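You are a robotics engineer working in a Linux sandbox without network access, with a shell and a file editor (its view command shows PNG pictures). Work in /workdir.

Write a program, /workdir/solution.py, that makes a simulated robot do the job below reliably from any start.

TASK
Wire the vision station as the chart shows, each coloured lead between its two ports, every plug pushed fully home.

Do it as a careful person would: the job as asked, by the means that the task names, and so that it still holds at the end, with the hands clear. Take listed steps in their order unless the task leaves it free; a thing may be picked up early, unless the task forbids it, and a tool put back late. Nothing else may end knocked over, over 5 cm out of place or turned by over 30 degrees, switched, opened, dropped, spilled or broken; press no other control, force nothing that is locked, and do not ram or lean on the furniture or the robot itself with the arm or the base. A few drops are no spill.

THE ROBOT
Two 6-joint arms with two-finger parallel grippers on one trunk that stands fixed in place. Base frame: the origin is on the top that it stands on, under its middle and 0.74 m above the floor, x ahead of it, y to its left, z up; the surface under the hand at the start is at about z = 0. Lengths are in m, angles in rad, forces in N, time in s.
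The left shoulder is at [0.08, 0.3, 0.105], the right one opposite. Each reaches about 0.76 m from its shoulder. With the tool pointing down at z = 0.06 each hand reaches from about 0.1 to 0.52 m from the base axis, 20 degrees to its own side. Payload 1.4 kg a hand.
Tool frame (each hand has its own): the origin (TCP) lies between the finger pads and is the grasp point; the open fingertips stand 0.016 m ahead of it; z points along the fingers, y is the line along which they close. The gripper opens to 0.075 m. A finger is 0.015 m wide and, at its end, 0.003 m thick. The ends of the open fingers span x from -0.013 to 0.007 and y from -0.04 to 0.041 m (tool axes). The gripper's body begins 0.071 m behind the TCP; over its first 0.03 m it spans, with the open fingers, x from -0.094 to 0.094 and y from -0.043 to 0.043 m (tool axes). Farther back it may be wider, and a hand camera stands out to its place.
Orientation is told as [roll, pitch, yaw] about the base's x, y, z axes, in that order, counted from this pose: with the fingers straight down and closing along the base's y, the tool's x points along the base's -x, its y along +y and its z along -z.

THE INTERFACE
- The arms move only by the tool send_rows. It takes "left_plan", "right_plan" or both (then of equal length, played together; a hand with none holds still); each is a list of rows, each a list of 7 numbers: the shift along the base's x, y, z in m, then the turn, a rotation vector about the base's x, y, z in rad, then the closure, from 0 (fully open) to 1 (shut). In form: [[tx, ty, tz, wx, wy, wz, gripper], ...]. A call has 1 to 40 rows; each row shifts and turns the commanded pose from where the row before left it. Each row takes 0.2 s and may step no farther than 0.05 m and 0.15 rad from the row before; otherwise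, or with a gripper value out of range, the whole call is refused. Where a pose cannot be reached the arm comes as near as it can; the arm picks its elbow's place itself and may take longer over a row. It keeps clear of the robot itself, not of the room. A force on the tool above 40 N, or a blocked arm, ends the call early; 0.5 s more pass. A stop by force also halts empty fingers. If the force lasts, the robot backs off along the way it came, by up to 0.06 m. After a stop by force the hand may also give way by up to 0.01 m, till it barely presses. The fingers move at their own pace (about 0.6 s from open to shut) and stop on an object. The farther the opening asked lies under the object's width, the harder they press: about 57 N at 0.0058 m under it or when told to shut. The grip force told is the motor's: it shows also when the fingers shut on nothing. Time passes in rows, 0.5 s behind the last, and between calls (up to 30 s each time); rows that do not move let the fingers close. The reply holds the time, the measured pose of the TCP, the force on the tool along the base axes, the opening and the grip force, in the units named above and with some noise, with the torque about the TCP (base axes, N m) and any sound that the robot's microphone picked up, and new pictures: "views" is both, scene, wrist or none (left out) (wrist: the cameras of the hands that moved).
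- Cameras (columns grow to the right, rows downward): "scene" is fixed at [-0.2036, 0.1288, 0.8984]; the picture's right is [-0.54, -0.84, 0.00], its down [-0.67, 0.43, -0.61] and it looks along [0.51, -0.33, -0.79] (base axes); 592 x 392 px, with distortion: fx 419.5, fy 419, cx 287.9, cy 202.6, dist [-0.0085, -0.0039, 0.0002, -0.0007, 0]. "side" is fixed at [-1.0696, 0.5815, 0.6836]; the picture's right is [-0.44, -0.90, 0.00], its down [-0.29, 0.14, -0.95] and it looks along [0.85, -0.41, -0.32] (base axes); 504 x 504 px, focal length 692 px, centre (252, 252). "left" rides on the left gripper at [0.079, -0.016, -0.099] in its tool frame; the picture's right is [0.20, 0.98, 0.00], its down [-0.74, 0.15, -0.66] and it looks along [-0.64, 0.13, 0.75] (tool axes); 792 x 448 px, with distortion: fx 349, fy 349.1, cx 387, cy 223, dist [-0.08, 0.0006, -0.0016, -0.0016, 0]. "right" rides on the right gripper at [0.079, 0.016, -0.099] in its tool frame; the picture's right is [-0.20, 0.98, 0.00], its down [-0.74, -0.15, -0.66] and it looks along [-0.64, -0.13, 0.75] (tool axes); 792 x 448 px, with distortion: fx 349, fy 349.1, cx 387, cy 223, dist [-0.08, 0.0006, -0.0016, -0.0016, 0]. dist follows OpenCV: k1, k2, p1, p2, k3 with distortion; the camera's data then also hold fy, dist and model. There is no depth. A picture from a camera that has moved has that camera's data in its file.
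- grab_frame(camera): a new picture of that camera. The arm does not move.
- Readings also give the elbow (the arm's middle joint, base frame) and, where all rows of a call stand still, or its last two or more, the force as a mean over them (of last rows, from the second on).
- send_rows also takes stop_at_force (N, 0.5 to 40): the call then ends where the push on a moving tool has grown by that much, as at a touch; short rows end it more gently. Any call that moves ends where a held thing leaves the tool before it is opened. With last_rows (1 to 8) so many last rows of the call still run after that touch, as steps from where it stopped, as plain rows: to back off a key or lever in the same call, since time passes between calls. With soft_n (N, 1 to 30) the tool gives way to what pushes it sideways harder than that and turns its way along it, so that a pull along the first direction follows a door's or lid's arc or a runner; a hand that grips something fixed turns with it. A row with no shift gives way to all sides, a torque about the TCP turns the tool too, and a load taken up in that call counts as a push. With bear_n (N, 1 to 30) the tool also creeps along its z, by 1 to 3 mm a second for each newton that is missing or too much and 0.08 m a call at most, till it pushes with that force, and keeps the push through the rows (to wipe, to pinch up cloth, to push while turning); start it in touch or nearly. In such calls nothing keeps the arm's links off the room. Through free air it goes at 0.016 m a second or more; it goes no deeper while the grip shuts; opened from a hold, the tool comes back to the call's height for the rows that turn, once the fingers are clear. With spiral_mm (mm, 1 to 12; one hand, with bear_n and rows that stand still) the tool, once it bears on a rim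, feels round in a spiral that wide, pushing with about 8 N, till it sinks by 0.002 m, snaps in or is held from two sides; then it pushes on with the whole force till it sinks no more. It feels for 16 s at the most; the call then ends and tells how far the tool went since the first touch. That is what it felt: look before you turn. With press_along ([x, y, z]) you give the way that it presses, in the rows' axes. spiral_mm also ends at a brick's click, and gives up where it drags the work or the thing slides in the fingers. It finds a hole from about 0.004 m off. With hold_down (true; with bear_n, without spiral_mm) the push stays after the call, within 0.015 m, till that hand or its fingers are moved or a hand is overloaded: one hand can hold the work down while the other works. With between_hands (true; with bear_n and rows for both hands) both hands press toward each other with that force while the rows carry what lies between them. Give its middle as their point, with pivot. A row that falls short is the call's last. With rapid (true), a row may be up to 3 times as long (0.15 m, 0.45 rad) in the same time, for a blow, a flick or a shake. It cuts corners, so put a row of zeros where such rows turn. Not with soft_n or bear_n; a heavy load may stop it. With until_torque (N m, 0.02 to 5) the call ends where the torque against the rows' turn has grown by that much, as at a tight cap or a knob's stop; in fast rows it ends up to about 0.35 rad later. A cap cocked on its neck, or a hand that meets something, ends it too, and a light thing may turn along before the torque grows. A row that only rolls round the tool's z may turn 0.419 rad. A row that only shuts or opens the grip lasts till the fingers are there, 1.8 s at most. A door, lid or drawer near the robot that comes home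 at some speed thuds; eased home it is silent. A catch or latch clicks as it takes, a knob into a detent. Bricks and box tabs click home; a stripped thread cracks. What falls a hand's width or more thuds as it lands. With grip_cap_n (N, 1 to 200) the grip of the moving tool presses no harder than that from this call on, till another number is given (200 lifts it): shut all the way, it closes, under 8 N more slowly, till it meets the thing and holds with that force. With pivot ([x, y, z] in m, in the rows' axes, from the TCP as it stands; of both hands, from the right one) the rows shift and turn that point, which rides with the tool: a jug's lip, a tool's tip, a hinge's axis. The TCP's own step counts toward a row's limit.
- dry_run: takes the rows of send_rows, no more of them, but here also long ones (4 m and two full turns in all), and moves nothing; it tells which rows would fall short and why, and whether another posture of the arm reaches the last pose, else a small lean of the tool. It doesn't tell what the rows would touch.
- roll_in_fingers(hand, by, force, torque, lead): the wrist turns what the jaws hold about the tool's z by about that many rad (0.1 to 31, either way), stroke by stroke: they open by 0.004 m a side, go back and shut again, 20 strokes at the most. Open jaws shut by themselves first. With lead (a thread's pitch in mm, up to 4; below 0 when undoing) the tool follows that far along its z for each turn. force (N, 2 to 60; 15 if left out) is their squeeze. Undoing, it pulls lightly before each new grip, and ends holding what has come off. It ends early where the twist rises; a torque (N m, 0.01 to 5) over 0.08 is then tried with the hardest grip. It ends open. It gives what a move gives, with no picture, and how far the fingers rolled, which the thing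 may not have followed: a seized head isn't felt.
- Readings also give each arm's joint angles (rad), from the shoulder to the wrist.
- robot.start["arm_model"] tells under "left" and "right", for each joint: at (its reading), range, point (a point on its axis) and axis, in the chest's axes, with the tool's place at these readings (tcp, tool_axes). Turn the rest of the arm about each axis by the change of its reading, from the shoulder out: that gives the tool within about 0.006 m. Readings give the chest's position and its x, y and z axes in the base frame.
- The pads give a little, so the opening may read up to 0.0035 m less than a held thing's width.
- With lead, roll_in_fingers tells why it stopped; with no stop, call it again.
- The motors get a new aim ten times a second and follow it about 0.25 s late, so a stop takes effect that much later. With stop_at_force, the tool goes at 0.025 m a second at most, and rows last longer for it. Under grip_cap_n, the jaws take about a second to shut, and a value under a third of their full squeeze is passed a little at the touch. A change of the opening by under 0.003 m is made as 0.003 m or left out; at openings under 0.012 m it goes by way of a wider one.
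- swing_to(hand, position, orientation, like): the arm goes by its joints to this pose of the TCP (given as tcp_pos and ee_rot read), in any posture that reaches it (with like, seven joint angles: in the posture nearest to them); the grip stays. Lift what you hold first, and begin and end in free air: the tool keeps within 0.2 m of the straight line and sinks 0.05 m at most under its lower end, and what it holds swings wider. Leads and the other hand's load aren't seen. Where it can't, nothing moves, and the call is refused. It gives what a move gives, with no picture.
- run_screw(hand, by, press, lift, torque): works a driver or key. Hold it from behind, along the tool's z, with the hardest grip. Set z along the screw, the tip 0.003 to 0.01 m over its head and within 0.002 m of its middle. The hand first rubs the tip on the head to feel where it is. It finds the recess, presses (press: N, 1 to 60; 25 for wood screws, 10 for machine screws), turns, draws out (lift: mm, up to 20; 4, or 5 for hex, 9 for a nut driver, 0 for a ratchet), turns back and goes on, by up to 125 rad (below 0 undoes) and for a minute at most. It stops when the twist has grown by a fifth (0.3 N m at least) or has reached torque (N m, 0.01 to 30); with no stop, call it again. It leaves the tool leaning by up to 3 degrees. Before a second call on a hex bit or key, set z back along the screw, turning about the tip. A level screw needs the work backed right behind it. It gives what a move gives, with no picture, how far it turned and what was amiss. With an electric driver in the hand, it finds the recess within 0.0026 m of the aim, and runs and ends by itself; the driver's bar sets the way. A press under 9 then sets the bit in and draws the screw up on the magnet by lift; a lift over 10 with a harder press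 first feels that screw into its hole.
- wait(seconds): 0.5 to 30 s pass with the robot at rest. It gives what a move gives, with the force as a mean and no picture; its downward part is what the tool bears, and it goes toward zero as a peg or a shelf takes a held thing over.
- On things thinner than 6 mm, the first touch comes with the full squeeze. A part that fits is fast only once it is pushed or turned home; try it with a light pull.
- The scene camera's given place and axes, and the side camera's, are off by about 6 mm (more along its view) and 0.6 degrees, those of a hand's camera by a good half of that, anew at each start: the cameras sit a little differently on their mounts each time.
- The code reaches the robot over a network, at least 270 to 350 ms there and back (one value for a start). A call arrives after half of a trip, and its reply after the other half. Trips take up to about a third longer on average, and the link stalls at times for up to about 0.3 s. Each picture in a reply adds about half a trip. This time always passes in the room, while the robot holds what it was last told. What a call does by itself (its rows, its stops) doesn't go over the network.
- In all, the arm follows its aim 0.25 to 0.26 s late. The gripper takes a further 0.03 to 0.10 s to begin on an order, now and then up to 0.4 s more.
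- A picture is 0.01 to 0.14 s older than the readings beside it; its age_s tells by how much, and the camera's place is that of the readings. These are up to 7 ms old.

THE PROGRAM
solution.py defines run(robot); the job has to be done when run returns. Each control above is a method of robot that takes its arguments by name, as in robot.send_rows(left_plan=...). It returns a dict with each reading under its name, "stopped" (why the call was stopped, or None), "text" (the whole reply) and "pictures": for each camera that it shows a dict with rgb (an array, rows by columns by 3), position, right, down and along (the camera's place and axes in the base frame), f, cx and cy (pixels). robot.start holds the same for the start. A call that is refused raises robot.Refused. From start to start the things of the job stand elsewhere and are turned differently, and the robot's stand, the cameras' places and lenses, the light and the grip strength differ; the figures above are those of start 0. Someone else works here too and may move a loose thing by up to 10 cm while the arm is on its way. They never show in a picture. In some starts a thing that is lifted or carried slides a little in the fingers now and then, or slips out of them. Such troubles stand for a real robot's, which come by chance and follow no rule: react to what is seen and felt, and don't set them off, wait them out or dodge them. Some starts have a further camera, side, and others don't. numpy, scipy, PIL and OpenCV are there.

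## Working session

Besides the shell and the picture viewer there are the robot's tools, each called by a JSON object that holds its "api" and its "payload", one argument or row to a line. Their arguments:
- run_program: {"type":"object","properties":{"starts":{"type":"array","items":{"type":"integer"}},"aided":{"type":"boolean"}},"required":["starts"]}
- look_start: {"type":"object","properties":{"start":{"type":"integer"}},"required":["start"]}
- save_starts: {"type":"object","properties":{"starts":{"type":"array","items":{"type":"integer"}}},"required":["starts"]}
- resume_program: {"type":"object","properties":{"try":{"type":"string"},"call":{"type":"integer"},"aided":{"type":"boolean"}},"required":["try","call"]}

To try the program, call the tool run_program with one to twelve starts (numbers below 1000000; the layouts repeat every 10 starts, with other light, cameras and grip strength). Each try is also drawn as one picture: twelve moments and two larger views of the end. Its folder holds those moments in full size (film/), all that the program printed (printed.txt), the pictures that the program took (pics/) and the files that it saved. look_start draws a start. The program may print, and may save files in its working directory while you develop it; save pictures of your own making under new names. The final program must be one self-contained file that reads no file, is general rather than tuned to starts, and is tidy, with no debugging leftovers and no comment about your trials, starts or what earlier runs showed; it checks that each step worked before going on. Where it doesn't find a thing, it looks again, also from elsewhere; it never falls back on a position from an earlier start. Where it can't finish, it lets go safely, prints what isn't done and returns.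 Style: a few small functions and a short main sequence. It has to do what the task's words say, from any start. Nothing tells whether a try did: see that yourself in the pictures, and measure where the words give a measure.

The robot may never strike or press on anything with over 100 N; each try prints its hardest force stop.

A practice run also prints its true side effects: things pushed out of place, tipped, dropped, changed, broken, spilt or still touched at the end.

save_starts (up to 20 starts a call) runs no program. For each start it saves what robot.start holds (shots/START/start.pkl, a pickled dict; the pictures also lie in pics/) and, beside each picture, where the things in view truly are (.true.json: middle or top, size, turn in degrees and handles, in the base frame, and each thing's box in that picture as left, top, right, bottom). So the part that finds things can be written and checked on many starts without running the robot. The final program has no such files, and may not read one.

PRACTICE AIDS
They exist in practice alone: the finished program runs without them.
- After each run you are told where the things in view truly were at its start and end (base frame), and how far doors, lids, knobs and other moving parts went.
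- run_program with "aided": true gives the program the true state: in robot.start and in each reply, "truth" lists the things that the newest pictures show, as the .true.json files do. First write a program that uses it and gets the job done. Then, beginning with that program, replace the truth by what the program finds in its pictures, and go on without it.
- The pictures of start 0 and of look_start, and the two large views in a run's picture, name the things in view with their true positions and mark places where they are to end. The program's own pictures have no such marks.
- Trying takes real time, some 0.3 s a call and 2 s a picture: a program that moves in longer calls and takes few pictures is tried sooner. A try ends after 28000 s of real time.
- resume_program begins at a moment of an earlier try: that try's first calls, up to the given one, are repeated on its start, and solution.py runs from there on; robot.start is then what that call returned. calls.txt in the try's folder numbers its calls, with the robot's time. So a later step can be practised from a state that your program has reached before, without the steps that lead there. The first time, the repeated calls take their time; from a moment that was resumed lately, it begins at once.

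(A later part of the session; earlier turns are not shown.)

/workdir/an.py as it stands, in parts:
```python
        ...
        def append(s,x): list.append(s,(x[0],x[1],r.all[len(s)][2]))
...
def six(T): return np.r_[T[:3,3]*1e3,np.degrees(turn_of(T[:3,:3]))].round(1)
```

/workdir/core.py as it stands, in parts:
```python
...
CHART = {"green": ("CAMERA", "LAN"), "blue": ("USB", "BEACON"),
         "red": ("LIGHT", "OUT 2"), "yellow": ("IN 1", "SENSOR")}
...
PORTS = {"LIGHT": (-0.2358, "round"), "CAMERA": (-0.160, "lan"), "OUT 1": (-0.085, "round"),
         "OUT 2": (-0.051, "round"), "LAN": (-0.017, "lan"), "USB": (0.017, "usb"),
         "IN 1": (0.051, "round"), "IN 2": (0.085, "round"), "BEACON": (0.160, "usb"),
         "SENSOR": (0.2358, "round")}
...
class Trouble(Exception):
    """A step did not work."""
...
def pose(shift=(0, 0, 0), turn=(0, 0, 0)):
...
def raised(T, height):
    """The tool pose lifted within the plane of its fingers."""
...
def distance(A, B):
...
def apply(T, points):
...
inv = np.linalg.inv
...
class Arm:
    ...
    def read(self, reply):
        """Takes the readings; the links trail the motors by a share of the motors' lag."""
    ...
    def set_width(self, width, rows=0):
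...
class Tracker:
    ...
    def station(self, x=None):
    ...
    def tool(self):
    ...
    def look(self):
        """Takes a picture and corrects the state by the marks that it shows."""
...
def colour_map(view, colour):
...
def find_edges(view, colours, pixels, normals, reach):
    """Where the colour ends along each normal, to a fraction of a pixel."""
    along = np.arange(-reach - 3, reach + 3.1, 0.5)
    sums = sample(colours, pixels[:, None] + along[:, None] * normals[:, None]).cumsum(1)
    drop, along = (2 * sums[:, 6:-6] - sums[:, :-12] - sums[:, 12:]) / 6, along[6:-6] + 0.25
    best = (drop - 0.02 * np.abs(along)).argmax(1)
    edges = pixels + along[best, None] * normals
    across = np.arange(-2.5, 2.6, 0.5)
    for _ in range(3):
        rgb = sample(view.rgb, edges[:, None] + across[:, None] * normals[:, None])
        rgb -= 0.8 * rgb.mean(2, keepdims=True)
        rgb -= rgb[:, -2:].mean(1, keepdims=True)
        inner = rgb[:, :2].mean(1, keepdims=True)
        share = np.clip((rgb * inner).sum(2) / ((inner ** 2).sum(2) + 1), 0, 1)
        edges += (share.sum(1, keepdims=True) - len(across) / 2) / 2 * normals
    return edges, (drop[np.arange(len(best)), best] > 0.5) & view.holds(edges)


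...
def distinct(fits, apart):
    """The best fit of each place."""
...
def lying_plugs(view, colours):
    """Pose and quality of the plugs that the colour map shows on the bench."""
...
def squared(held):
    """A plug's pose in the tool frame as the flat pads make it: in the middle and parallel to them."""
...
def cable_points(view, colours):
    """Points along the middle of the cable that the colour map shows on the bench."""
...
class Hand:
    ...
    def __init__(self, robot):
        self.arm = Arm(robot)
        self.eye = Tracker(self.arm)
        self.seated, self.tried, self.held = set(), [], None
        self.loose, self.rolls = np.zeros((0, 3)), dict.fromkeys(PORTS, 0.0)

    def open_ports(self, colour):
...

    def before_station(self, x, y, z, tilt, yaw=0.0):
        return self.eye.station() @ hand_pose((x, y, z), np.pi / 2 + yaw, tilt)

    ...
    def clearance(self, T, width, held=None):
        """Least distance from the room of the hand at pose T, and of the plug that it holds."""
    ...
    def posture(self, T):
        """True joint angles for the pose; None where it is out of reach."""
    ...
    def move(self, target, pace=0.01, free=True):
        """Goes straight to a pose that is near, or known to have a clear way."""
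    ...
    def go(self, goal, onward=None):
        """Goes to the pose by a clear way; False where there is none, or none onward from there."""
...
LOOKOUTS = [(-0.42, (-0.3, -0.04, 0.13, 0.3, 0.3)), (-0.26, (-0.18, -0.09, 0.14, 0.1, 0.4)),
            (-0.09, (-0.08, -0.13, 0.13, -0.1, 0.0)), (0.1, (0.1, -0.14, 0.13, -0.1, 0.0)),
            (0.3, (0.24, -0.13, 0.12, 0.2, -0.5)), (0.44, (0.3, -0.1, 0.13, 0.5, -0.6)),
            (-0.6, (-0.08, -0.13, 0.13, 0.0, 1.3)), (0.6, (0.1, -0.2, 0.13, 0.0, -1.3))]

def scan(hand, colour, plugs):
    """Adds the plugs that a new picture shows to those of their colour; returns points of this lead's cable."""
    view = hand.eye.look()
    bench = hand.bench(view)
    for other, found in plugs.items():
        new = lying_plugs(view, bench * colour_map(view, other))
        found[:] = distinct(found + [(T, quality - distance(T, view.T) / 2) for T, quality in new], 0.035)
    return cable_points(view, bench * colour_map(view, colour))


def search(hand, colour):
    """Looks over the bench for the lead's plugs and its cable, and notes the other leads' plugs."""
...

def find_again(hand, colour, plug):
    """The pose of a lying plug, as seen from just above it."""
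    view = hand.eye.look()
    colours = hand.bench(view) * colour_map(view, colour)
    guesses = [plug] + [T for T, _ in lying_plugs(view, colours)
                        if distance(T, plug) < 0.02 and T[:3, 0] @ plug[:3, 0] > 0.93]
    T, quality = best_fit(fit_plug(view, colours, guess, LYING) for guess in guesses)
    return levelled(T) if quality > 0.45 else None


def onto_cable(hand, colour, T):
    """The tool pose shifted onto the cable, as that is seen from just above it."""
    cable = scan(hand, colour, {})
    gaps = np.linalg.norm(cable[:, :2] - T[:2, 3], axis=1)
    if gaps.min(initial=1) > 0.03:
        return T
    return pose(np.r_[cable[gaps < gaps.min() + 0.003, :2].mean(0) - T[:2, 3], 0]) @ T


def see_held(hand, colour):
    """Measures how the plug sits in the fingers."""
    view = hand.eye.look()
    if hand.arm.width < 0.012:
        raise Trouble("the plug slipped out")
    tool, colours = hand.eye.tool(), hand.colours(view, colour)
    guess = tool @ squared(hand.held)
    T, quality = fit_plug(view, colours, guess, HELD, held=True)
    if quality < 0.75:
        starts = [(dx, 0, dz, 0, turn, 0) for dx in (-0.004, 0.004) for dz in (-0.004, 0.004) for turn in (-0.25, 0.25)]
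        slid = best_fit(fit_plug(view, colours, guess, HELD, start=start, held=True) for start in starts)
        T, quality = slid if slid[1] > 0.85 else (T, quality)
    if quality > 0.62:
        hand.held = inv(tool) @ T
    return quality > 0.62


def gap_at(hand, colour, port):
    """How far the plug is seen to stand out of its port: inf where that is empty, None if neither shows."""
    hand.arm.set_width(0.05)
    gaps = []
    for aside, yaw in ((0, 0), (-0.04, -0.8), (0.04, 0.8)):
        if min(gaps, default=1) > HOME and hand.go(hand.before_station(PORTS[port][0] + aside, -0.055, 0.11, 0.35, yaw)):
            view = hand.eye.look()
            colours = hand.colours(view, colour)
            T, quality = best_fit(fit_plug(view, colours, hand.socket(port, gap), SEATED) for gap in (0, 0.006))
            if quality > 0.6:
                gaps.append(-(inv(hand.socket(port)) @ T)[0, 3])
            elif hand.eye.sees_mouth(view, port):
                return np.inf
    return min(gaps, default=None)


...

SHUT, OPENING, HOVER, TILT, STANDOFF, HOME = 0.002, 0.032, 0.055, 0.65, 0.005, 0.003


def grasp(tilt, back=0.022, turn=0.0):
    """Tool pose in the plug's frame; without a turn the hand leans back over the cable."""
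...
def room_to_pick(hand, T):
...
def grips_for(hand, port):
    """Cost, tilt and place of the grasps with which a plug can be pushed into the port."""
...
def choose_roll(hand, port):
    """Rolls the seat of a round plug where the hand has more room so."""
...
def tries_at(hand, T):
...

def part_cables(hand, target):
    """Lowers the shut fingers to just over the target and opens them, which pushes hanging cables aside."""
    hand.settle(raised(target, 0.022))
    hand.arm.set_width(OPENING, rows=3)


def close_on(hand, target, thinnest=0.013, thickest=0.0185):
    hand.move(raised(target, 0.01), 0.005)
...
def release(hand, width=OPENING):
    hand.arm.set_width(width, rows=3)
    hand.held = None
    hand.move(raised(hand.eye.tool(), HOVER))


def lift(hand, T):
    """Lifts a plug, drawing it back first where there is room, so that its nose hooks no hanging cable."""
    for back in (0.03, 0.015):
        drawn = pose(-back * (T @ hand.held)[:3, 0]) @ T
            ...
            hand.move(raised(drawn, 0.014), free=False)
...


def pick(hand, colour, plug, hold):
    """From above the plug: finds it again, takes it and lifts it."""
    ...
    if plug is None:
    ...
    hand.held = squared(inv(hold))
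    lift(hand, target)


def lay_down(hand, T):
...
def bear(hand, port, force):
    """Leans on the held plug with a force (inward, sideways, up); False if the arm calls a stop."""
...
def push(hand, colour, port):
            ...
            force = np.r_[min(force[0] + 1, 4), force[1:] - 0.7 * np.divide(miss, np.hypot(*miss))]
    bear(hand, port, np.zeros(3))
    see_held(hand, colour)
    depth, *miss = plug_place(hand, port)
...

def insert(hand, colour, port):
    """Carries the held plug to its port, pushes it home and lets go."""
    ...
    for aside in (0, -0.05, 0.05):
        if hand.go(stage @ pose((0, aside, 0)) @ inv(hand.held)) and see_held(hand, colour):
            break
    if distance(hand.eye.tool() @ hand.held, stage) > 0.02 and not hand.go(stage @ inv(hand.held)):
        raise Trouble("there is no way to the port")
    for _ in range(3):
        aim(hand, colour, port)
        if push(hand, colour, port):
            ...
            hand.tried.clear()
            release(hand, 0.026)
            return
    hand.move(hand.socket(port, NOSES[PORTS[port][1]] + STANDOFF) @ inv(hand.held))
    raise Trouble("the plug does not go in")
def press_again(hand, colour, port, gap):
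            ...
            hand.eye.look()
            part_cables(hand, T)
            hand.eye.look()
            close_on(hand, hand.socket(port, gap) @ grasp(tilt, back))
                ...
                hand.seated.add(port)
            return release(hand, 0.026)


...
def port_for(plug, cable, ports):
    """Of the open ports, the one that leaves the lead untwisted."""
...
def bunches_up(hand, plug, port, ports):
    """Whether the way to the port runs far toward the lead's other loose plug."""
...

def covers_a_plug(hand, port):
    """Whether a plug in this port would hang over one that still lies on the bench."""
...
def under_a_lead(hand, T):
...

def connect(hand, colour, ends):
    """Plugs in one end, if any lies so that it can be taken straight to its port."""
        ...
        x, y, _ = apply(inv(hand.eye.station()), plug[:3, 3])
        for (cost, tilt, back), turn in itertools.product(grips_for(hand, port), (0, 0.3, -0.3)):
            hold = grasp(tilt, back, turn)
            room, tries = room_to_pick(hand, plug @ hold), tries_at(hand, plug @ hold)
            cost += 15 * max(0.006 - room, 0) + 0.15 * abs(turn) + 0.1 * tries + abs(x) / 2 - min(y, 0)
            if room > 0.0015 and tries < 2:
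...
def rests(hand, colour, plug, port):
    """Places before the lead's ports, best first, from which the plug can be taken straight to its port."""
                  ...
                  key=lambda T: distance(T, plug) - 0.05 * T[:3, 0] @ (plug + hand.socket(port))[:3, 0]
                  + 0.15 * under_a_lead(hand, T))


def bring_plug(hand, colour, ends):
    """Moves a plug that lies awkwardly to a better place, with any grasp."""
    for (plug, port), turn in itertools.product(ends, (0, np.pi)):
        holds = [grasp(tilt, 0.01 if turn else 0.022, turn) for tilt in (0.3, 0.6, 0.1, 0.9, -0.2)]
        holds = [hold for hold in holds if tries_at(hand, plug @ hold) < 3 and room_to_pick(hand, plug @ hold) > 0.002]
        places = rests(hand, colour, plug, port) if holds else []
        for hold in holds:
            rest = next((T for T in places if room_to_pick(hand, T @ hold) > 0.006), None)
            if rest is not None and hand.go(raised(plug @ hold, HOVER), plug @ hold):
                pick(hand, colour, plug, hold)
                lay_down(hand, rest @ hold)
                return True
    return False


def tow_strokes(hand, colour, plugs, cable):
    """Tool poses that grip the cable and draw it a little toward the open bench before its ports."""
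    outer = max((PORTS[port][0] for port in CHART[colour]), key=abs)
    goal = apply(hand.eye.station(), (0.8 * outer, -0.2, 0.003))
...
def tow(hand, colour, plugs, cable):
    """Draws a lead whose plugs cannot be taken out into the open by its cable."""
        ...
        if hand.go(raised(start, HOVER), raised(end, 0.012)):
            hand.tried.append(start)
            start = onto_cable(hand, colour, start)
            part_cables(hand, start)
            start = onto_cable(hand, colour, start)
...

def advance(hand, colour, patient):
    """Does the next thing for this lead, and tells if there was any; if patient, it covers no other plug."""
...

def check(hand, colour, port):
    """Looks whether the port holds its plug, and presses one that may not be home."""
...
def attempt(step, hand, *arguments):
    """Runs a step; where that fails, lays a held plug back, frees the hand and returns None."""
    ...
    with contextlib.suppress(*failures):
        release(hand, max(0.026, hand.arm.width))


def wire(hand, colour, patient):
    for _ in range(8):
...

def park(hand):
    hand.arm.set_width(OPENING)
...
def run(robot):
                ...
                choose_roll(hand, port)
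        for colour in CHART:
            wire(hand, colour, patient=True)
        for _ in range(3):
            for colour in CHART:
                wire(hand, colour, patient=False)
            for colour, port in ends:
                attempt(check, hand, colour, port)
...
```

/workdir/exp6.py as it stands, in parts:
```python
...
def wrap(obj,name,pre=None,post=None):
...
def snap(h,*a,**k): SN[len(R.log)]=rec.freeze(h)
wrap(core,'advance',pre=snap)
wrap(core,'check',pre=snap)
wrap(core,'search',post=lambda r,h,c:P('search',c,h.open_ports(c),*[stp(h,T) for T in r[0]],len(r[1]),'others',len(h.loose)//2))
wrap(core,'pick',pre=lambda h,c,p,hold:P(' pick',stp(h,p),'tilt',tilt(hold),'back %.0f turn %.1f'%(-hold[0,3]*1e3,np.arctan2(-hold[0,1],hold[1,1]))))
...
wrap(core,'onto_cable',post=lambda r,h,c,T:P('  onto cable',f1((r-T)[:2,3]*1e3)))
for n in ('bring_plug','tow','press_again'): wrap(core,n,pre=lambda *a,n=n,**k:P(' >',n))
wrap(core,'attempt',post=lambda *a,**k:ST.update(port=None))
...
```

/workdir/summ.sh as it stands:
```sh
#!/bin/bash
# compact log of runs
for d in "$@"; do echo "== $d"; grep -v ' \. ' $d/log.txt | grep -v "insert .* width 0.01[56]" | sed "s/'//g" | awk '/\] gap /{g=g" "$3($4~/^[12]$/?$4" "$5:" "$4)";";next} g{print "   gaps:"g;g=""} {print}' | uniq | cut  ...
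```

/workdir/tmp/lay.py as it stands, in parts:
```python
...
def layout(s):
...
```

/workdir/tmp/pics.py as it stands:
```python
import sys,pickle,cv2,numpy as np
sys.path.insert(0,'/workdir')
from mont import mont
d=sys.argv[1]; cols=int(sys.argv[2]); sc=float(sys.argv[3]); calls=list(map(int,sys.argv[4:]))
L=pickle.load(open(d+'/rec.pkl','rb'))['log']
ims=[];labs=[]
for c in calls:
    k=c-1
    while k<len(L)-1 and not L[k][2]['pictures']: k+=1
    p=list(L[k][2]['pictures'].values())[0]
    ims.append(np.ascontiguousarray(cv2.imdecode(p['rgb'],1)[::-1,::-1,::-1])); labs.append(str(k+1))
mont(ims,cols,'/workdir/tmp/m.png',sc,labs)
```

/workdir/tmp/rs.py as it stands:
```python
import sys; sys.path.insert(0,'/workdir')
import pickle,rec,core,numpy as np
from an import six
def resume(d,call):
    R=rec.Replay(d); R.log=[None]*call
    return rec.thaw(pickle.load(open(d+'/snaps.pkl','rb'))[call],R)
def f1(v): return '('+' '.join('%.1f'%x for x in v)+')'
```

View /workdir/tmp/m.png

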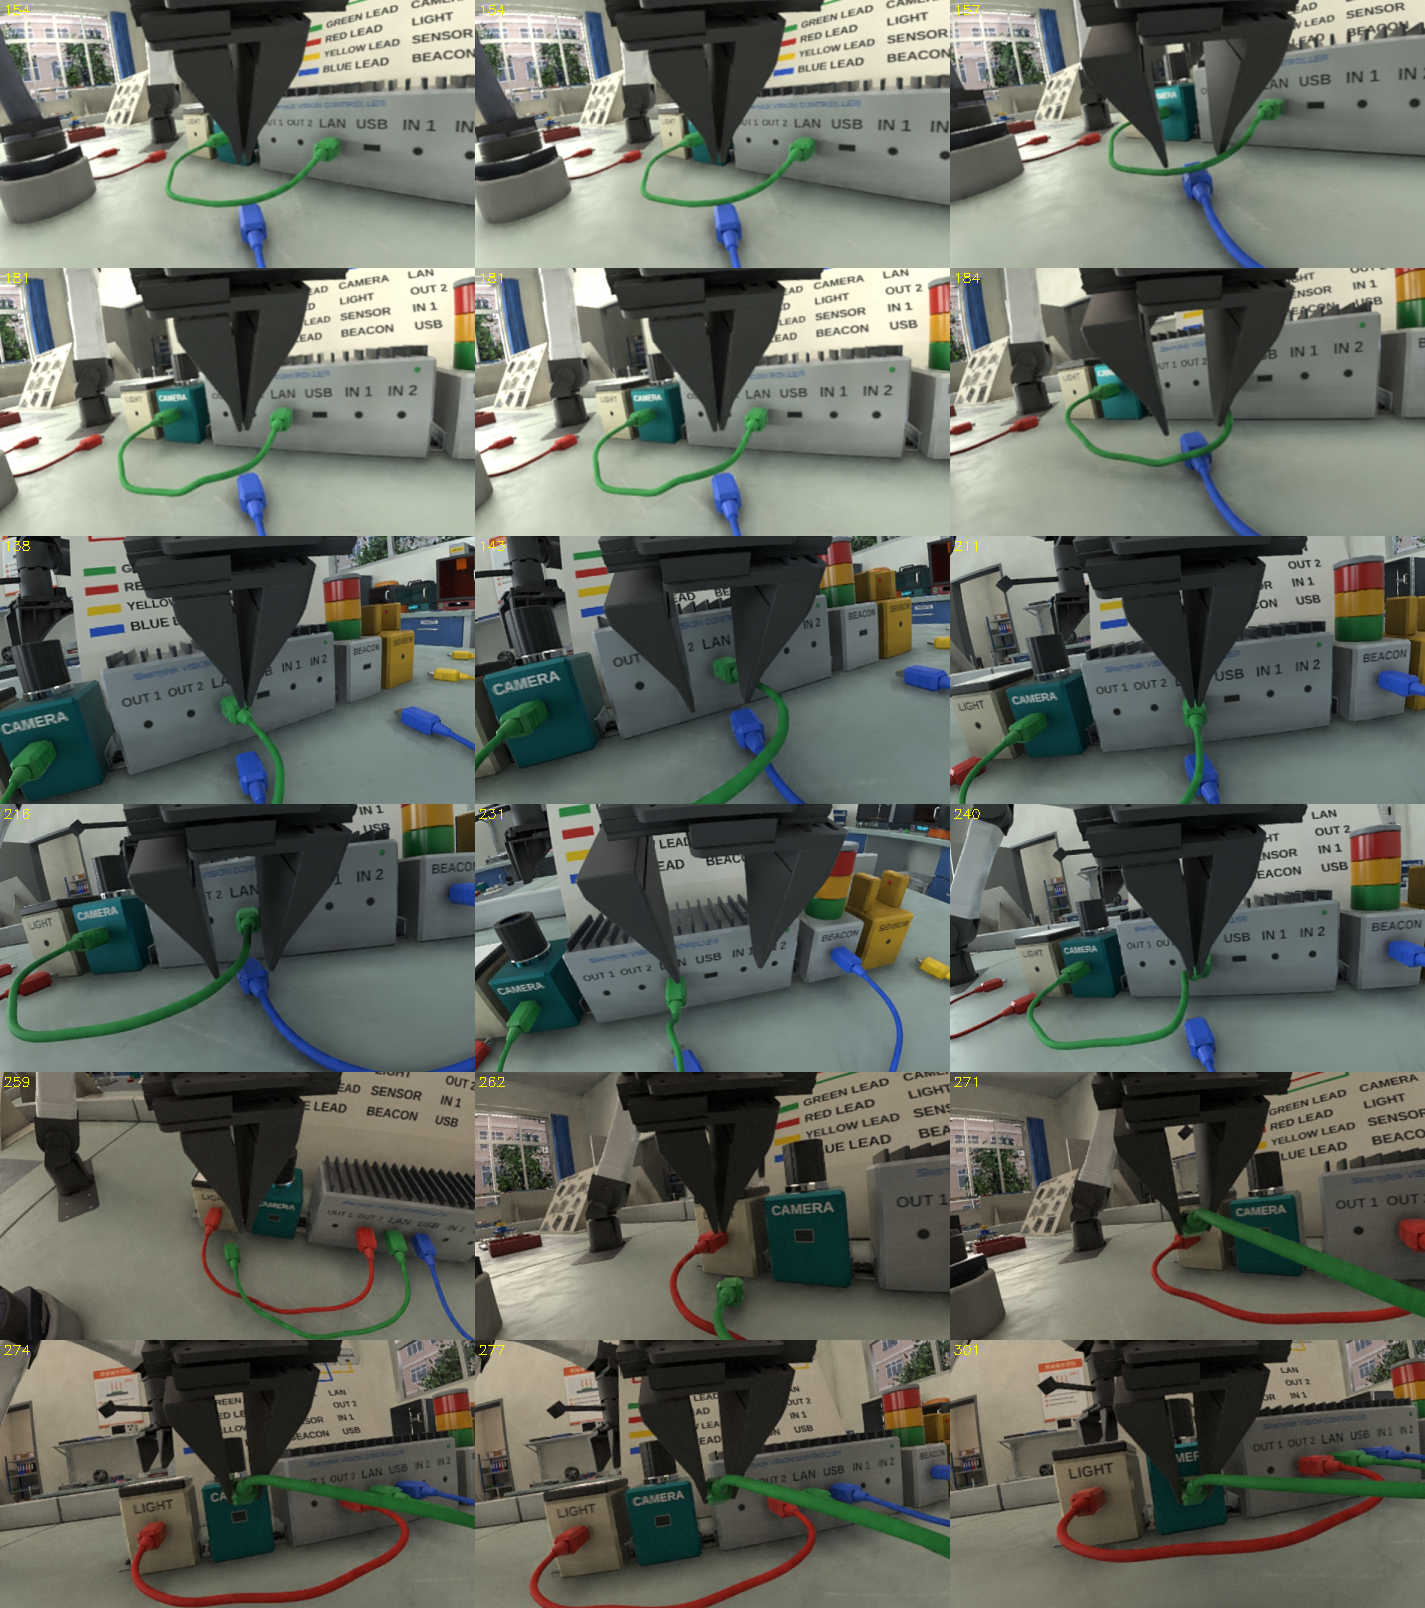

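```bash
cd /workdir && ./summ.sh runs/021_start6 | tail -22 | cut -c1-120; awk -F'[][]' '$2>=256 && $2<=290' runs/021_start19/log.txt | cut -c1-130 | head -24; grep -n "^\[529\]" runs/021_start19/log.txt; python tmp/pics.py runs/021_start6 2 0.8 230 228; cp tmp/m.png tmp/a.png;  python tmp/pics.py runs/021_start19 2 0.8 238 240 244 246;  python -c "
import cv2,numpy as np
cv2.imwrite('/workdir/tmp/m.png',np.vstack([cv2.imread('/workdir/tmp/%s.png'%n) for n in 'am']))"
```

```text
[505]  > bring_plug
[505]   no route (-463 -81 71 y13)
   gaps: LIGHT inf; CAMERA 1.1; OUT2 inf; LAN 1.8; USB -0.0; IN1 0.3; BEACON 0.4; SENSOR 1.1;
[532] search red [LIGHT, OUT 2] (-307 -25 6 y12) (-468 -59 6 y13) 314 others 0
[532]  > bring_plug
[532]  > tow
[532]   no route (-449 -130 68 y-6)
[533]   no route (-450 -127 68 y25)
[534]   no route (-463 -81 71 y13)
[535]   no route (-463 -81 71 y13)
[536]   no route (-462 -85 71 y13)
[536]   no route (-463 -81 71 y13)
[537]   no route (-462 -85 71 y13)
[538]   no route (-462 -85 71 y13)
[538]   no route (-463 -81 71 y-5)
[538]   no route (-463 -81 71 y30)
[538]   no route (-463 -81 71 y-5)
[538]   no route (-463 -81 71 y13)
[538]  > bring_plug
[538]   no route (-463 -81 71 y13)
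   gaps: LIGHT inf; CAMERA 1.1; OUT2 inf; LAN 2.1; USB -0.5; IN1 0.3; BEACON 0.1; SENSOR 0.5;
[564] !! Not done: red lead to LIGHT, red lead to OUT 2
[256] search yellow ['IN 1', 'SENSOR'] (337 -137 7 y28) 477 others 1
[259] search green ['CAMERA'] (-213 -27 8 y22) 551 others 0
[261]  pick (-213 -27 8 y22) tilt 0.78 back 26 turn 0.3
[270]  insert CAMERA width 0.0161
[271]   . held False (1.7 0.0 -3.7 0.0 8.6 0.0) seen 9
[274]   . held False (1.7 0.0 -3.7 0.0 8.6 0.0) seen 17
[277]   . held False (1.7 0.0 -3.7 0.0 8.6 0.0) seen 24
[280]   . held False (1.7 0.0 -3.7 0.0 8.6 0.0) seen 15
[284]   . held False (1.7 0.0 -3.7 0.0 8.6 0.0) seen 19
[286]   . held False (1.7 0.0 -3.7 0.0 8.6 0.0) seen 19
[288]   . held False (1.7 0.0 -3.7 0.0 8.6 0.0) seen 20
204:[529] search yellow ['IN 1', 'SENSOR'] (337 -137 7 y26) 460 others 0
205:[529]  > bring_plug
206:[529]  > tow
```

View /workdir/tmp/m.png

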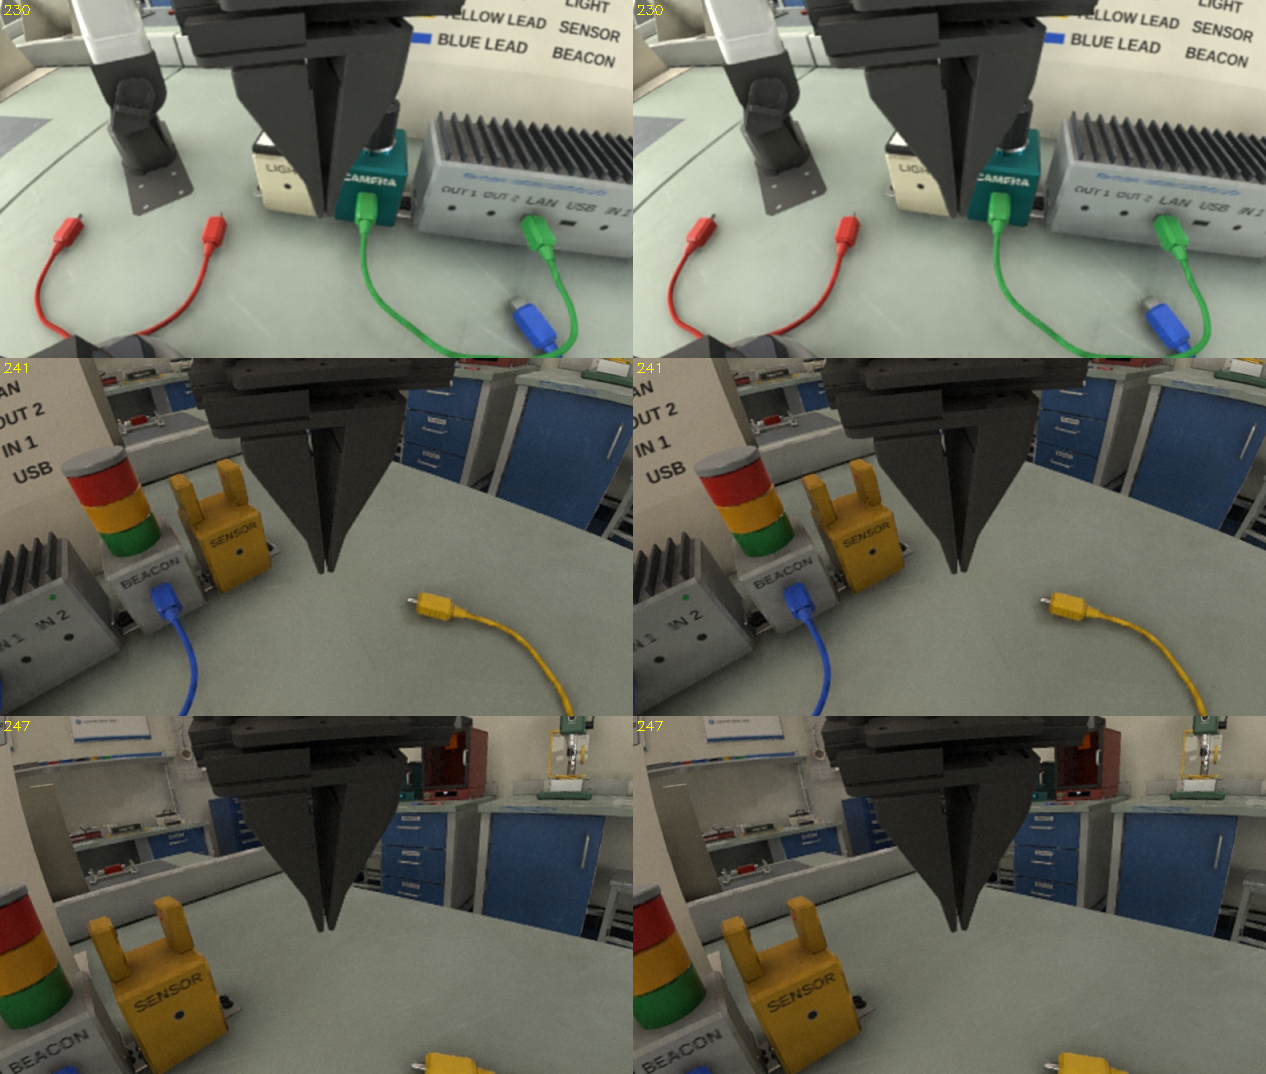

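```bash
cd /workdir && cat > tmp/depth.py <<'E'
import pickle,numpy as np,sys,glob,re
sys.path.insert(0,'/workdir')
from core import PORTS
def final(d):
    L=pickle.load(open(d+'/rec.pkl','rb'))['log']; last={}
    for k,(n,kw,r) in enumerate(L):
        T=r.get('truth') or []
        for t in (T if isinstance(T,list) else T.get('things',[])):
            if t['name'].endswith('plug') and abs(t['centre'][2]-0.042)<0.004:
                x,y,z=t['centre']; cx,cy=(0.3325,-0.0645) if int(d.split('start')[1])%10 in (4,5,6) else (0.403,-0.135)
                u=((x-cx)-(y-cy))/2**.5; v=((x-cx)+(y-cy))/2**.5
                p=min(PORTS,key=lambda p:abs(PORTS[p][0]-u-0.004*0))
                last[p]=v*1e3,t['centre']
    return last
for d in sys.argv[1:]:
    last=final(d); log=open(d+'/log.txt').read()
    gaps=dict(re.findall(r"gap ([A-Z]+(?: \d)?) (\S+)",log)); ends={p:(e,s.strip()) for p,e,s in re.findall(r"PUSH (.*?) True .*? end \((\S+) .*Fmax \d+(.*)",log)}
    print(d[5:].ljust(12),' '.join('%s %.1f/%s%s'%(p[:3],last[p][0],gaps.get(p),'' if ends.get(p,('',''))[1] else '*') for p in PORTS if p in last))
E
python tmp/depth.py runs/019_* runs/020_* runs/021_*
```

```text
019_start1   LIG -7.8/1.1 CAM -6.4/1.4 OUT -7.8/0.5 LAN -5.7/-0.1 USB -7.8/-0.1 IN  -7.8/0.2 BEA -8.5/0.1 SEN -7.8/1.0
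019_start2   LIG -7.8/-1.0 CAM -6.4/-0.9* OUT -7.8/-0.7 LAN -7.1/0.5 USB -7.8/-0.4 IN  -8.5/-0.3 BEA -8.5/0.0 SEN -7.8/-0.5
019_start4   LIG -7.8/-1.5 CAM -6.4/0.3 OUT -7.8/-0.2 LAN -6.4/-0.6 USB -8.5/-0.5 IN  -7.8/-0.4 BEA -8.5/-0.3 SEN -8.5/0.3
019_start8   LIG -7.8/-0.1 CAM -6.4/0.4 OUT -9.2/0.9 LAN -7.1/0.5 USB -7.8/-0.4 IN  -7.8/0.6 BEA -8.5/-0.2 SEN -7.8/0.3
020_start0   LIG -7.8/0.2 CAM -6.4/0.5 OUT -7.8/-0.2 LAN -5.7/-0.5 USB -7.8/-0.1 IN  -7.8/0.1 BEA -8.5/0.3 SEN -7.8/0.7
020_start3   LIG -7.8/-0.5 CAM -6.4/0.6 OUT -7.8/-0.7 LAN -5.7/-0.7 USB -8.5/-0.4* IN  -8.5/-0.4 BEA -8.5/0.0 SEN -8.5/-0.2
020_start5   LIG -7.8/-0.7 CAM -5.7/-0.0 OUT -8.5/0.0 LAN -5.7/-0.6* USB -8.5/-0.4 IN  -7.8/-0.6 BEA -8.5/-0.3* SEN -7.8/-0.1
020_start6   CAM -6.4/None LAN -6.4/None* USB -23.3/inf* BEA -8.5/None
020_start7   LIG -7.8/0.5 CAM -6.4/0.8* OUT -7.8/-0.3 LAN -6.4/-0.9 USB -7.8/0.7 IN  -7.8/-0.4 BEA -8.5/0.7 SEN -8.5/1.0
021_start14  LIG -7.8/-1.2 CAM -6.4/1.0 OUT -7.8/-0.3 LAN -6.4/-0.8 USB -8.5/-0.8* IN  -9.2/1.8 BEA -8.5/-0.5 SEN -8.5/-0.8
021_start15  LIG -7.8/-2.2 CAM -6.4/0.0 OUT -7.8/-0.4 LAN -7.1/0.7 USB -9.2/1.1 IN  -7.8/-0.2 BEA -8.5/0.6 SEN -7.8/-0.1
021_start16  CAM -6.4/-0.0 LAN -6.4/-0.3 USB -8.5/0.1 IN  -7.8/-0.4 BEA -8.5/0.2 SEN -8.5/0.5
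021_start17  LIG -7.8/-1.1 CAM -6.4/-0.7 OUT -7.8/-0.3 LAN -7.1/0.7 USB -7.8/-0.3 IN  -8.5/-0.5 BEA -8.5/0.2 SEN -7.8/-0.3
021_start19  LIG -8.5/1.5 CAM -7.8/2.2 OUT -9.2/0.9 LAN -6.4/-0.6 USB -7.8/-0.6 IN  -8.5/-0.0 BEA -7.8/-0.5 SEN -8.5/1.0
021_start6   CAM -6.4/1.1 LAN -8.5/2.1 USB -8.5/-0.5 IN  -7.8/0.3 BEA -8.5/0.1 SEN -7.8/0.5
```

```bash
cd /workdir && cat > tmp/depth2.py <<'E'
import pickle,numpy as np,sys,glob,re
sys.path.insert(0,'/workdir')
from core import PORTS
def series(d,port):
    L=pickle.load(open(d+'/rec.pkl','rb'))['log']; out=[]; prev=None
    m=re.findall(r"\[(\d+)\] +PUSH %s True.*"%port,open(d+'/log.txt').read()); k0=int(m[0])
    for k,(n,kw,r) in enumerate(L):
        if k<k0-8: continue
        if r.get('heard') and k<k0+3: out.append('%d:%s'%(k+1,r['heard']))
        T=r.get('truth') or []
        for t in (T if isinstance(T,list) else T.get('things',[])):
            if t['name'].endswith('plug') and abs(t['centre'][2]-0.042)<0.004:
                x,y,z=t['centre']; cx,cy=(0.3325,-0.0645) if int(d.split('start')[1])%10 in (4,5,6) else (0.403,-0.135)
                u=((x-cx)-(y-cy))/2**.5; v=((x-cx)+(y-cy))/2**.5
                if min(PORTS,key=lambda p:abs(PORTS[p][0]-u))==port and v>-0.03:
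                    s='%.1f'%(v*1e3)
                    if s!=prev: out.append('%d:%s(y%.0f)'%(k+1,s,t['yaw']))
                    prev=s
    print(d[5:],port,'push ends',k0,' '.join(out))
for a in sys.argv[1:]:
    d,p=a.split(':'); series('runs/'+d,p)
E
python tmp/depth2.py 021_start19:CAMERA "021_start19:OUT 2" "021_start14:IN 1" 021_start15:USB 021_start6:LAN "019_start8:OUT 2" 021_start17:LAN 020_start5:LAN 020_start7:CAMERA 020_start0:LAN
```

```text
021_start19 CAMERA push ends 509 502:-10.6(y-45) 504:-9.9(y-44) 506:snap 506:-7.8(y-44)
021_start19 OUT 2 push ends 195 188:-13.4(y-45) 190:-12.7(y-45) 192:snap 192:-9.2(y-45)
021_start14 IN 1 push ends 324 317:-12.7(y-45) 321:snap 321:-9.9(y-45) 323:-9.2(y-46)
021_start15 USB push ends 94 87:-13.4(y-45) 89:-12.7(y-45) 91:snap 91:-8.5(y-45) 227:-9.2(y-46)
021_start6 LAN push ends 58 51:-9.9(y-45) 54:-8.5(y-45) 57:snap 57:-7.1(y-45) 163:-7.8(y-42) 351:-8.5(y-42)
019_start8 OUT 2 push ends 398 391:-13.4(y-45) 393:-12.7(y-45) 395:snap 395:-8.5(y-45) 439:-9.2(y-45)
021_start17 LAN push ends 81 74:-12.0(y-45) 76:-10.6(y-45) 78:snap 78:-6.4(y-45) 100:-7.1(y-45) 140:-6.4(y-43) 214:-7.1(y-43) 220:-6.4(y-43) 221:-7.1(y-43)
020_start5 LAN push ends 55 48:-7.8(y-45) 49:-7.1(y-45) 50:-5.7(y-45)
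020_start7 CAMERA push ends 58 51:-7.8(y-45) 52:-7.1(y-45) 53:-6.4(y-45)
020_start0 LAN push ends 98 91:-11.3(y-45) 93:-9.9(y-45) 95:snap 95:-7.1(y-45) 96:-5.7(y-45)
```

```bash
cd /workdir/tmp && cat > c1.py <<'E'
from rs import *
from core import *
import re
d='/workdir/runs/021_start6'
S=pickle.load(open(d+'/snaps.pkl','rb')); k=max(c for c in S if c<532); h=resume(d,k)
plugs,cable=search(h,'red'); st=inv(h.eye.station())
print('mast',apply(st,(0,0,0)).round(3),'base',apply(st,(.06,-.3,0)).round(3),'left',apply(st,(.06,.3,0)).round(3))
p=plugs[0]; print(f1(six(st@p)))
for turn in (0,.3,.6,-.3,np.pi,np.pi-.3,np.pi+.3):
    row=[]
    for tilt in (-.4,-.2,0,.1,.2,.3,.4,.5,.6):
        T=p@grasp(tilt,0.022 if abs(turn)<1 else .01,turn)
        row.append('%3.0f/%3.0f%s'%(1e3*h.clearance(T,OPENING),1e3*h.clearance(raised(T,HOVER),OPENING),' ' if h.posture(T) is not None and h.posture(raised(T,HOVER)) is not None else 'x'))
    print('%.1f'%turn,*row)
print(h.arm.limits.round(2).tolist())
E
python c1.py
```

```text
mast [-0.289 -0.205  0.   ] base [-0.035 -0.375  0.   ] left [-0.458  0.05   0.   ]
(-306.8 -25.1 6.0 0.0 0.0 102.0)
0.0  -4/ -4x  -2/ -2x  -2/ -2    1/  1    6/  8   -4/ 15  -10/  8  -16/  3  -20/ -5 
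0.3 -45/-45x -45/-45x -33/-33  -23/-23  -11/-11    4/  4    4/ 20    1/ 16  -10/  6 
0.6 -45/-45x -45/-45x -45/-45  -40/-40  -22/-22   -4/ -4   16/ 16   18/ 35   19/ 35 
-0.3 -12/  2x -12/  7x   4/ 20    9/ 24   10/ 27   11/ 26    6/ 20    3/ 16   -9/  6 
3.1 -34/-34x -20/-13x   8/ 25x  15/ 26x  10/ 25x   5/ 24x   2/ 23x   3/ 21x   2/ 19x
2.8 -38/-38x -22/-14x   7/ 24x   3/ 31x  -5/ 29x -11/ 28x -11/ 25x  -8/ 15x  -5/  6x
3.4  14/ 17x  17/ 21x  12/ 13x   8/  8x   4/  4x   1/  1x  -1/ -1x  -3/ -3x  -4/ -4x
[[-2.58, 3.02], [-1.54, 2.06], [0.03, 3.05], [-1.54, 1.54], [0.03, 3.11], [-2.06, 2.06]]
```

```bash
cd /workdir && cp core.py tmp/core_021.py && python - <<'E'
s=open('core.py').read()
def rep(a,b):
    global s
    assert s.count(a)==1,(s.count(a),a)
    s=s.replace(a,b)
def between(a,b,new):
    global s
    i=s.index(a); j=s.index(b,i); s=s[:i]+new+s[j:]
rep('''        self.loose, self.rolls = np.zeros((0, 3)), dict.fromkeys(PORTS, 0.0)
''','''        self.lying, self.loose = {colour: [] for colour in CHART}, np.zeros((0, 3))
        self.rolls = dict.fromkeys(PORTS, 0.0)
''')
rep('''    def before_station(self''','''    def plugs_except(self, colour):
        """Points of the other leads' loose plugs, as they were last seen."""
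        return np.reshape([apply(T, [(-0.008, 0, 0), (-0.024, 0, 0)]) for other in CHART if other != colour
                           for T, _ in self.lying[other]], (-1, 3))

    def before_station(self''')
between("def scan(","def find_again(",'''def scan(hand, colour):
    """Notes the loose plugs that a new picture shows; returns points of this lead's cable."""
    view = hand.eye.look()
    bench = hand.bench(view)
    for other in filter(hand.open_ports, CHART):
        new = [(T, quality - distance(T, view.T) / 2) for T, quality in lying_plugs(view, bench * colour_map(view, other))]
        hand.lying[other] = distinct(hand.lying[other] + new, 0.035)[:len(hand.open_ports(other))]
    return cable_points(view, bench * colour_map(view, colour))


def search(hand, colour):
    """Looks over the bench, past shut and open fingers, till it has the lead's loose plugs."""
    ports, cable = hand.open_ports(colour), np.zeros((0, 3))
    expected = 1.3 * np.mean([PORTS[port][0] for port in ports])
    hand.lying = {other: [(T, trust - 1) for T, trust in hand.lying[other] if other != colour] for other in CHART}
    hand.arm.set_width(SHUT)
    for _, lookout in sorted(LOOKOUTS, key=lambda entry: abs(entry[0] - expected)):
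        if sum(trust > 0.5 for _, trust in hand.lying[colour]) < len(ports) and hand.go(hand.before_station(*lookout)):
            for width in (0.075, SHUT):
                cable = np.vstack([cable, scan(hand, colour)])
                hand.arm.set_width(width, rows=3)
    hand.loose = hand.plugs_except(colour)
    return [T for T, _ in hand.lying[colour]], cable


''')
rep('''    cable = scan(hand, colour, {})
''','''    view = hand.eye.look()
    cable = cable_points(view, hand.bench(view) * colour_map(view, colour))
''')
rep("if min(gaps, default=1) > HOME and hand.go(","if np.mean(gaps or 1) > HOME and hand.go(")
rep("    return min(gaps, default=None)\n","    return np.mean(gaps) if gaps else None\n")
rep("SHUT, OPENING, HOVER, TILT, STANDOFF, HOME = 0.002, 0.032, 0.055, 0.65, 0.005, 0.003\n",
    "SHUT, NARROW, OPENING = 0.002, 0.026, 0.032\nHOVER, STANDOFF, HOME = 0.055, 0.005, 0.0015\nTILT, TURNS = 0.65, (0, 0.3, -0.3, 0.45, -0.45)\n")
rep('''def part_cables(hand, target):''','''def part_cables(hand, target, width=OPENING):''')
rep('''    hand.arm.set_width(OPENING, rows=3)


def close_on''','''    hand.arm.set_width(width, rows=3)


def close_on''')
between("def lift(","def pick(",'''def draw_back(hand):
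    """Draws a plug that was just taken from under a cable which its nose may hook."""
    T = hand.eye.tool()
    drawn = raised(pose(-0.028 * (T @ hand.held)[:3, 0]) @ T, 0.014)
    if room_to_pick(hand, drawn) > 0.006:
        with contextlib.suppress(Trouble):
            hand.move(drawn, free=False)


''')
rep('''    lift(hand, target)
''','''    hand.lying[colour] = []
    if tries_at(hand, target) == 2:
        draw_back(hand)
    hand.move(raised(hand.eye.tool(), target[2, 3] + HOVER - hand.eye.tool()[2, 3]))
''')
rep('''    bear(hand, port, np.zeros(3))
''','''    if home and bearing:
        bear(hand, port, force + (4, 0, 0))
    bear(hand, port, np.zeros(3))
''')
rep('''    see_held(hand, colour)
    stage = hand''','''    seen = see_held(hand, colour)
    stage = hand''')
rep(''' and see_held(hand, colour):
            break
    if distance''',''' and see_held(hand, colour):
            seen = True
            break
    if not seen:
        raise Trouble("the plug cannot be made out in the fingers")
    if distance''')
rep('''            release(hand, 0.026)
            return
''','''            return release(hand, NARROW)
''')
rep("            part_cables(hand, T)\n","            part_cables(hand, T, NARROW)\n")
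rep("            return release(hand, 0.026)\n","            return release(hand, NARROW)\n")
rep("release(hand, max(0.026, hand.arm.width))","release(hand, max(NARROW, hand.arm.width))")
between("def covers_a_plug(","def connect(",'''def under_loop(hand, colour, points):
    """Whether any of the points lies where this lead hangs once it is plugged in."""
    x, y, _ = apply(inv(hand.eye.station()), points).T
    left, right = (PORTS[port][0] for port in CHART[colour])
    return np.any((left - 0.03 < x) & (x < right + 0.03) & (y > -0.16))


def hindrance(hand, colour, port):
    """How much filling this port would bar the way to the other leads' loose plugs, from 0 to 3."""
    others = hand.plugs_except(colour)
    x, y, _ = apply(inv(hand.eye.station()), others).T
    if np.any((np.abs(x - PORTS[port][0]) < 0.042) & (y > -0.07)):
        return 3
    return 3 - len(hand.open_ports(colour)) if under_loop(hand, colour, others) else 0


''')
rep("itertools.product(grips_for(hand, port), (0, 0.3, -0.3)):","itertools.product(grips_for(hand, port), TURNS):")
rep("+ 0.15 * abs(turn) +","+ 0.5 * turn ** 2 +")
rep("                  + 0.15 * under_a_lead(hand, T))","                  + 0.15 * sum(under_loop(hand, other, T[:3, 3]) for other in CHART if not hand.open_ports(other)))")
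between("def bring_plug(","def tow_strokes(",'''def bring_plug(hand, colour, ends):
    """Moves a plug that lies awkwardly to a better place, with any grasp."""
    grasps = [grasp(tilt, 0.01 if turn > 3 else 0.022, turn)
              for turn in (*TURNS, np.pi) for tilt in (0.3, 0.6, 0.1, 0.9, -0.2)]
    for plug, port in ends:
        holds = [hold for hold in grasps if tries_at(hand, plug @ hold) < 3 and room_to_pick(hand, plug @ hold) > 0.003]
        places = rests(hand, colour, plug, port) if holds else []
        for hold in holds[:8]:
            square = inv(squared(inv(hold)))
            rest = next((T @ square for T in places if room_to_pick(hand, T @ square) > 0.006), None)
            if rest is not None and hand.go(raised(plug @ hold, HOVER), plug @ hold):
                pick(hand, colour, plug, hold)
                lay_down(hand, rest)
                return True
    return False


''')
rep('''            hand.tried.append(start)
''','''            hand.tried.append(start)
            hand.lying[colour] = []
''')
between("def advance(","def check(",'''def advance(hand, colour, allowed):
    """Does the next thing for this lead that hinders the others no more than allowed; tells if there was any."""
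    ports = hand.open_ports(colour)
    if all(hindrance(hand, colour, port) > allowed for port in ports):
        return False
    plugs, cable = search(hand, colour)
    ends = [(plug, port_for(plug, cable, ports)) for plug in plugs]
    leading = [(plug, port) for plug, port in ends if not bunches_up(hand, plug, port, ports)]
    ready = [(plug, port) for plug, port in leading if hindrance(hand, colour, port) <= allowed]
    if connect(hand, colour, ready) or bring_plug(hand, colour, ready):
        return True
    return len(ready) == len(leading) and (
        tow(hand, colour, plugs, cable) or connect(hand, colour, ends) or bring_plug(hand, colour, ends))


''')
between("def wire(","def park(",'''def wire(hand):
    """Takes the least hindering step again and again, till no lead has one left."""
    steps = dict.fromkeys(CHART, 0)
    while True:
        for allowed, colour in itertools.product(range(4), CHART):
            outcome = steps[colour] < 10 and attempt(advance, hand, colour, allowed)
            if outcome is None:
                for port in hand.open_ports(colour):
                    attempt(check, hand, colour, port)
            if outcome is not False:
                steps[colour] += 1
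                break
        else:
            return


''')
rep('''        for colour in CHART:
            wire(hand, colour, patient=True)
        for _ in range(3):
            for colour in CHART:
                wire(hand, colour, patient=False)
''','''        for _ in range(3):
            wire(hand)
''')
open('core.py','w').write(s)
s=open('exp6.py').read()
rep("wrap(core,'advance',pre=snap)","wrap(core,'search',pre=snap)")
rep("len(r[1]),'others',len(h.loose)//2))","len(r[1]),'others',len(h.loose)//2,'harm',[int(core.hindrance(h,c,p)) for p in h.open_ports(c)]))")
rep("('bring_plug','tow','press_again')","('bring_plug','tow','press_again','draw_back')")
open('exp6.py','w').write(s)
E
python -c "import exp6"; cd tmp; cat > c2.py <<'E'
from lay import *
import itertools
for s in range(10):
    h,pl=layout(s); h.arm.robot=None
    for p in ('LIGHT',): choose_roll(h,p)
    h.lying={c:[(T,1) for T in pl[c]] for c in CHART}; order=[]
    for n in range(9):
        for allowed,c in itertools.product(range(4),CHART):
            ports=h.open_ports(c)
            ends=[(T,p) for T,p in zip(pl[c],CHART[c]) if p in ports]
            ready=[(T,p) for T,p in ends if not bunches_up(h,T,p,ports) and hindrance(h,c,p)<=allowed]
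            if ready:
                h.loose=h.plugs_except(c)
                T,p=min(ready,key=lambda e:abs((inv(h.eye.station())@e[0])[0,3])/2-min((inv(h.eye.station())@e[0])[1,3],0))
                best=max([(min(room_to_pick(h,T@grasp(t,b,tn)),0.006)-abs(tn)*.003,tn,t) for (_,t,b),tn in itertools.product(grips_for(h,p),TURNS)],default=(-1,0,0))
                order.append(p.replace(' ','')+('!%d'%allowed if allowed else '')+('' if len(ports)==1 else '[none]' if best[0]<0.0005 else '[%.2f]'%best[1] if best[1] else ''))
                h.seated.add(p); rest=[q for q in CHART[c] if q not in h.seated]
                if rest:
                    k=CHART[c].index(rest[0]); S=inv(h.eye.station())@pl[c][k]
                    if abs(S[0,3]-PORTS[p][0])>0.2: pl[c][k]=h.eye.station()@pose((PORTS[p][0]+0.2*np.sign(S[0,3]-PORTS[p][0]),-0.07,0.008),(0,0,np.pi/2))
                h.lying[c]=[(pl[c][CHART[c].index(q)],1) for q in rest]
                break
    print(s,*order)
E
python c2.py
```

```text
0 CAMERA LAN USB BEACON OUT2 LIGHT IN1[-0.30] SENSOR
1 BEACON IN1[none] SENSOR LAN!1 USB CAMERA OUT2[none] LIGHT
2 LAN CAMERA USB BEACON OUT2[none] LIGHT IN1 SENSOR
3 LAN USB BEACON IN1 SENSOR OUT2!1 CAMERA LIGHT
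4 LAN!1 USB CAMERA BEACON OUT2[-0.45] LIGHT IN1 SENSOR
5 USB BEACON IN1 SENSOR LAN!1 OUT2!1 CAMERA LIGHT
6 BEACON USB LAN CAMERA OUT2[-0.45] LIGHT IN1 SENSOR
7 USB LAN CAMERA BEACON OUT2 LIGHT IN1 SENSOR
8 LAN CAMERA USB BEACON OUT2[none] LIGHT IN1 SENSOR
9 USB BEACON SENSOR[-0.45] IN1 LAN!1 OUT2!1 CAMERA LIGHT
```

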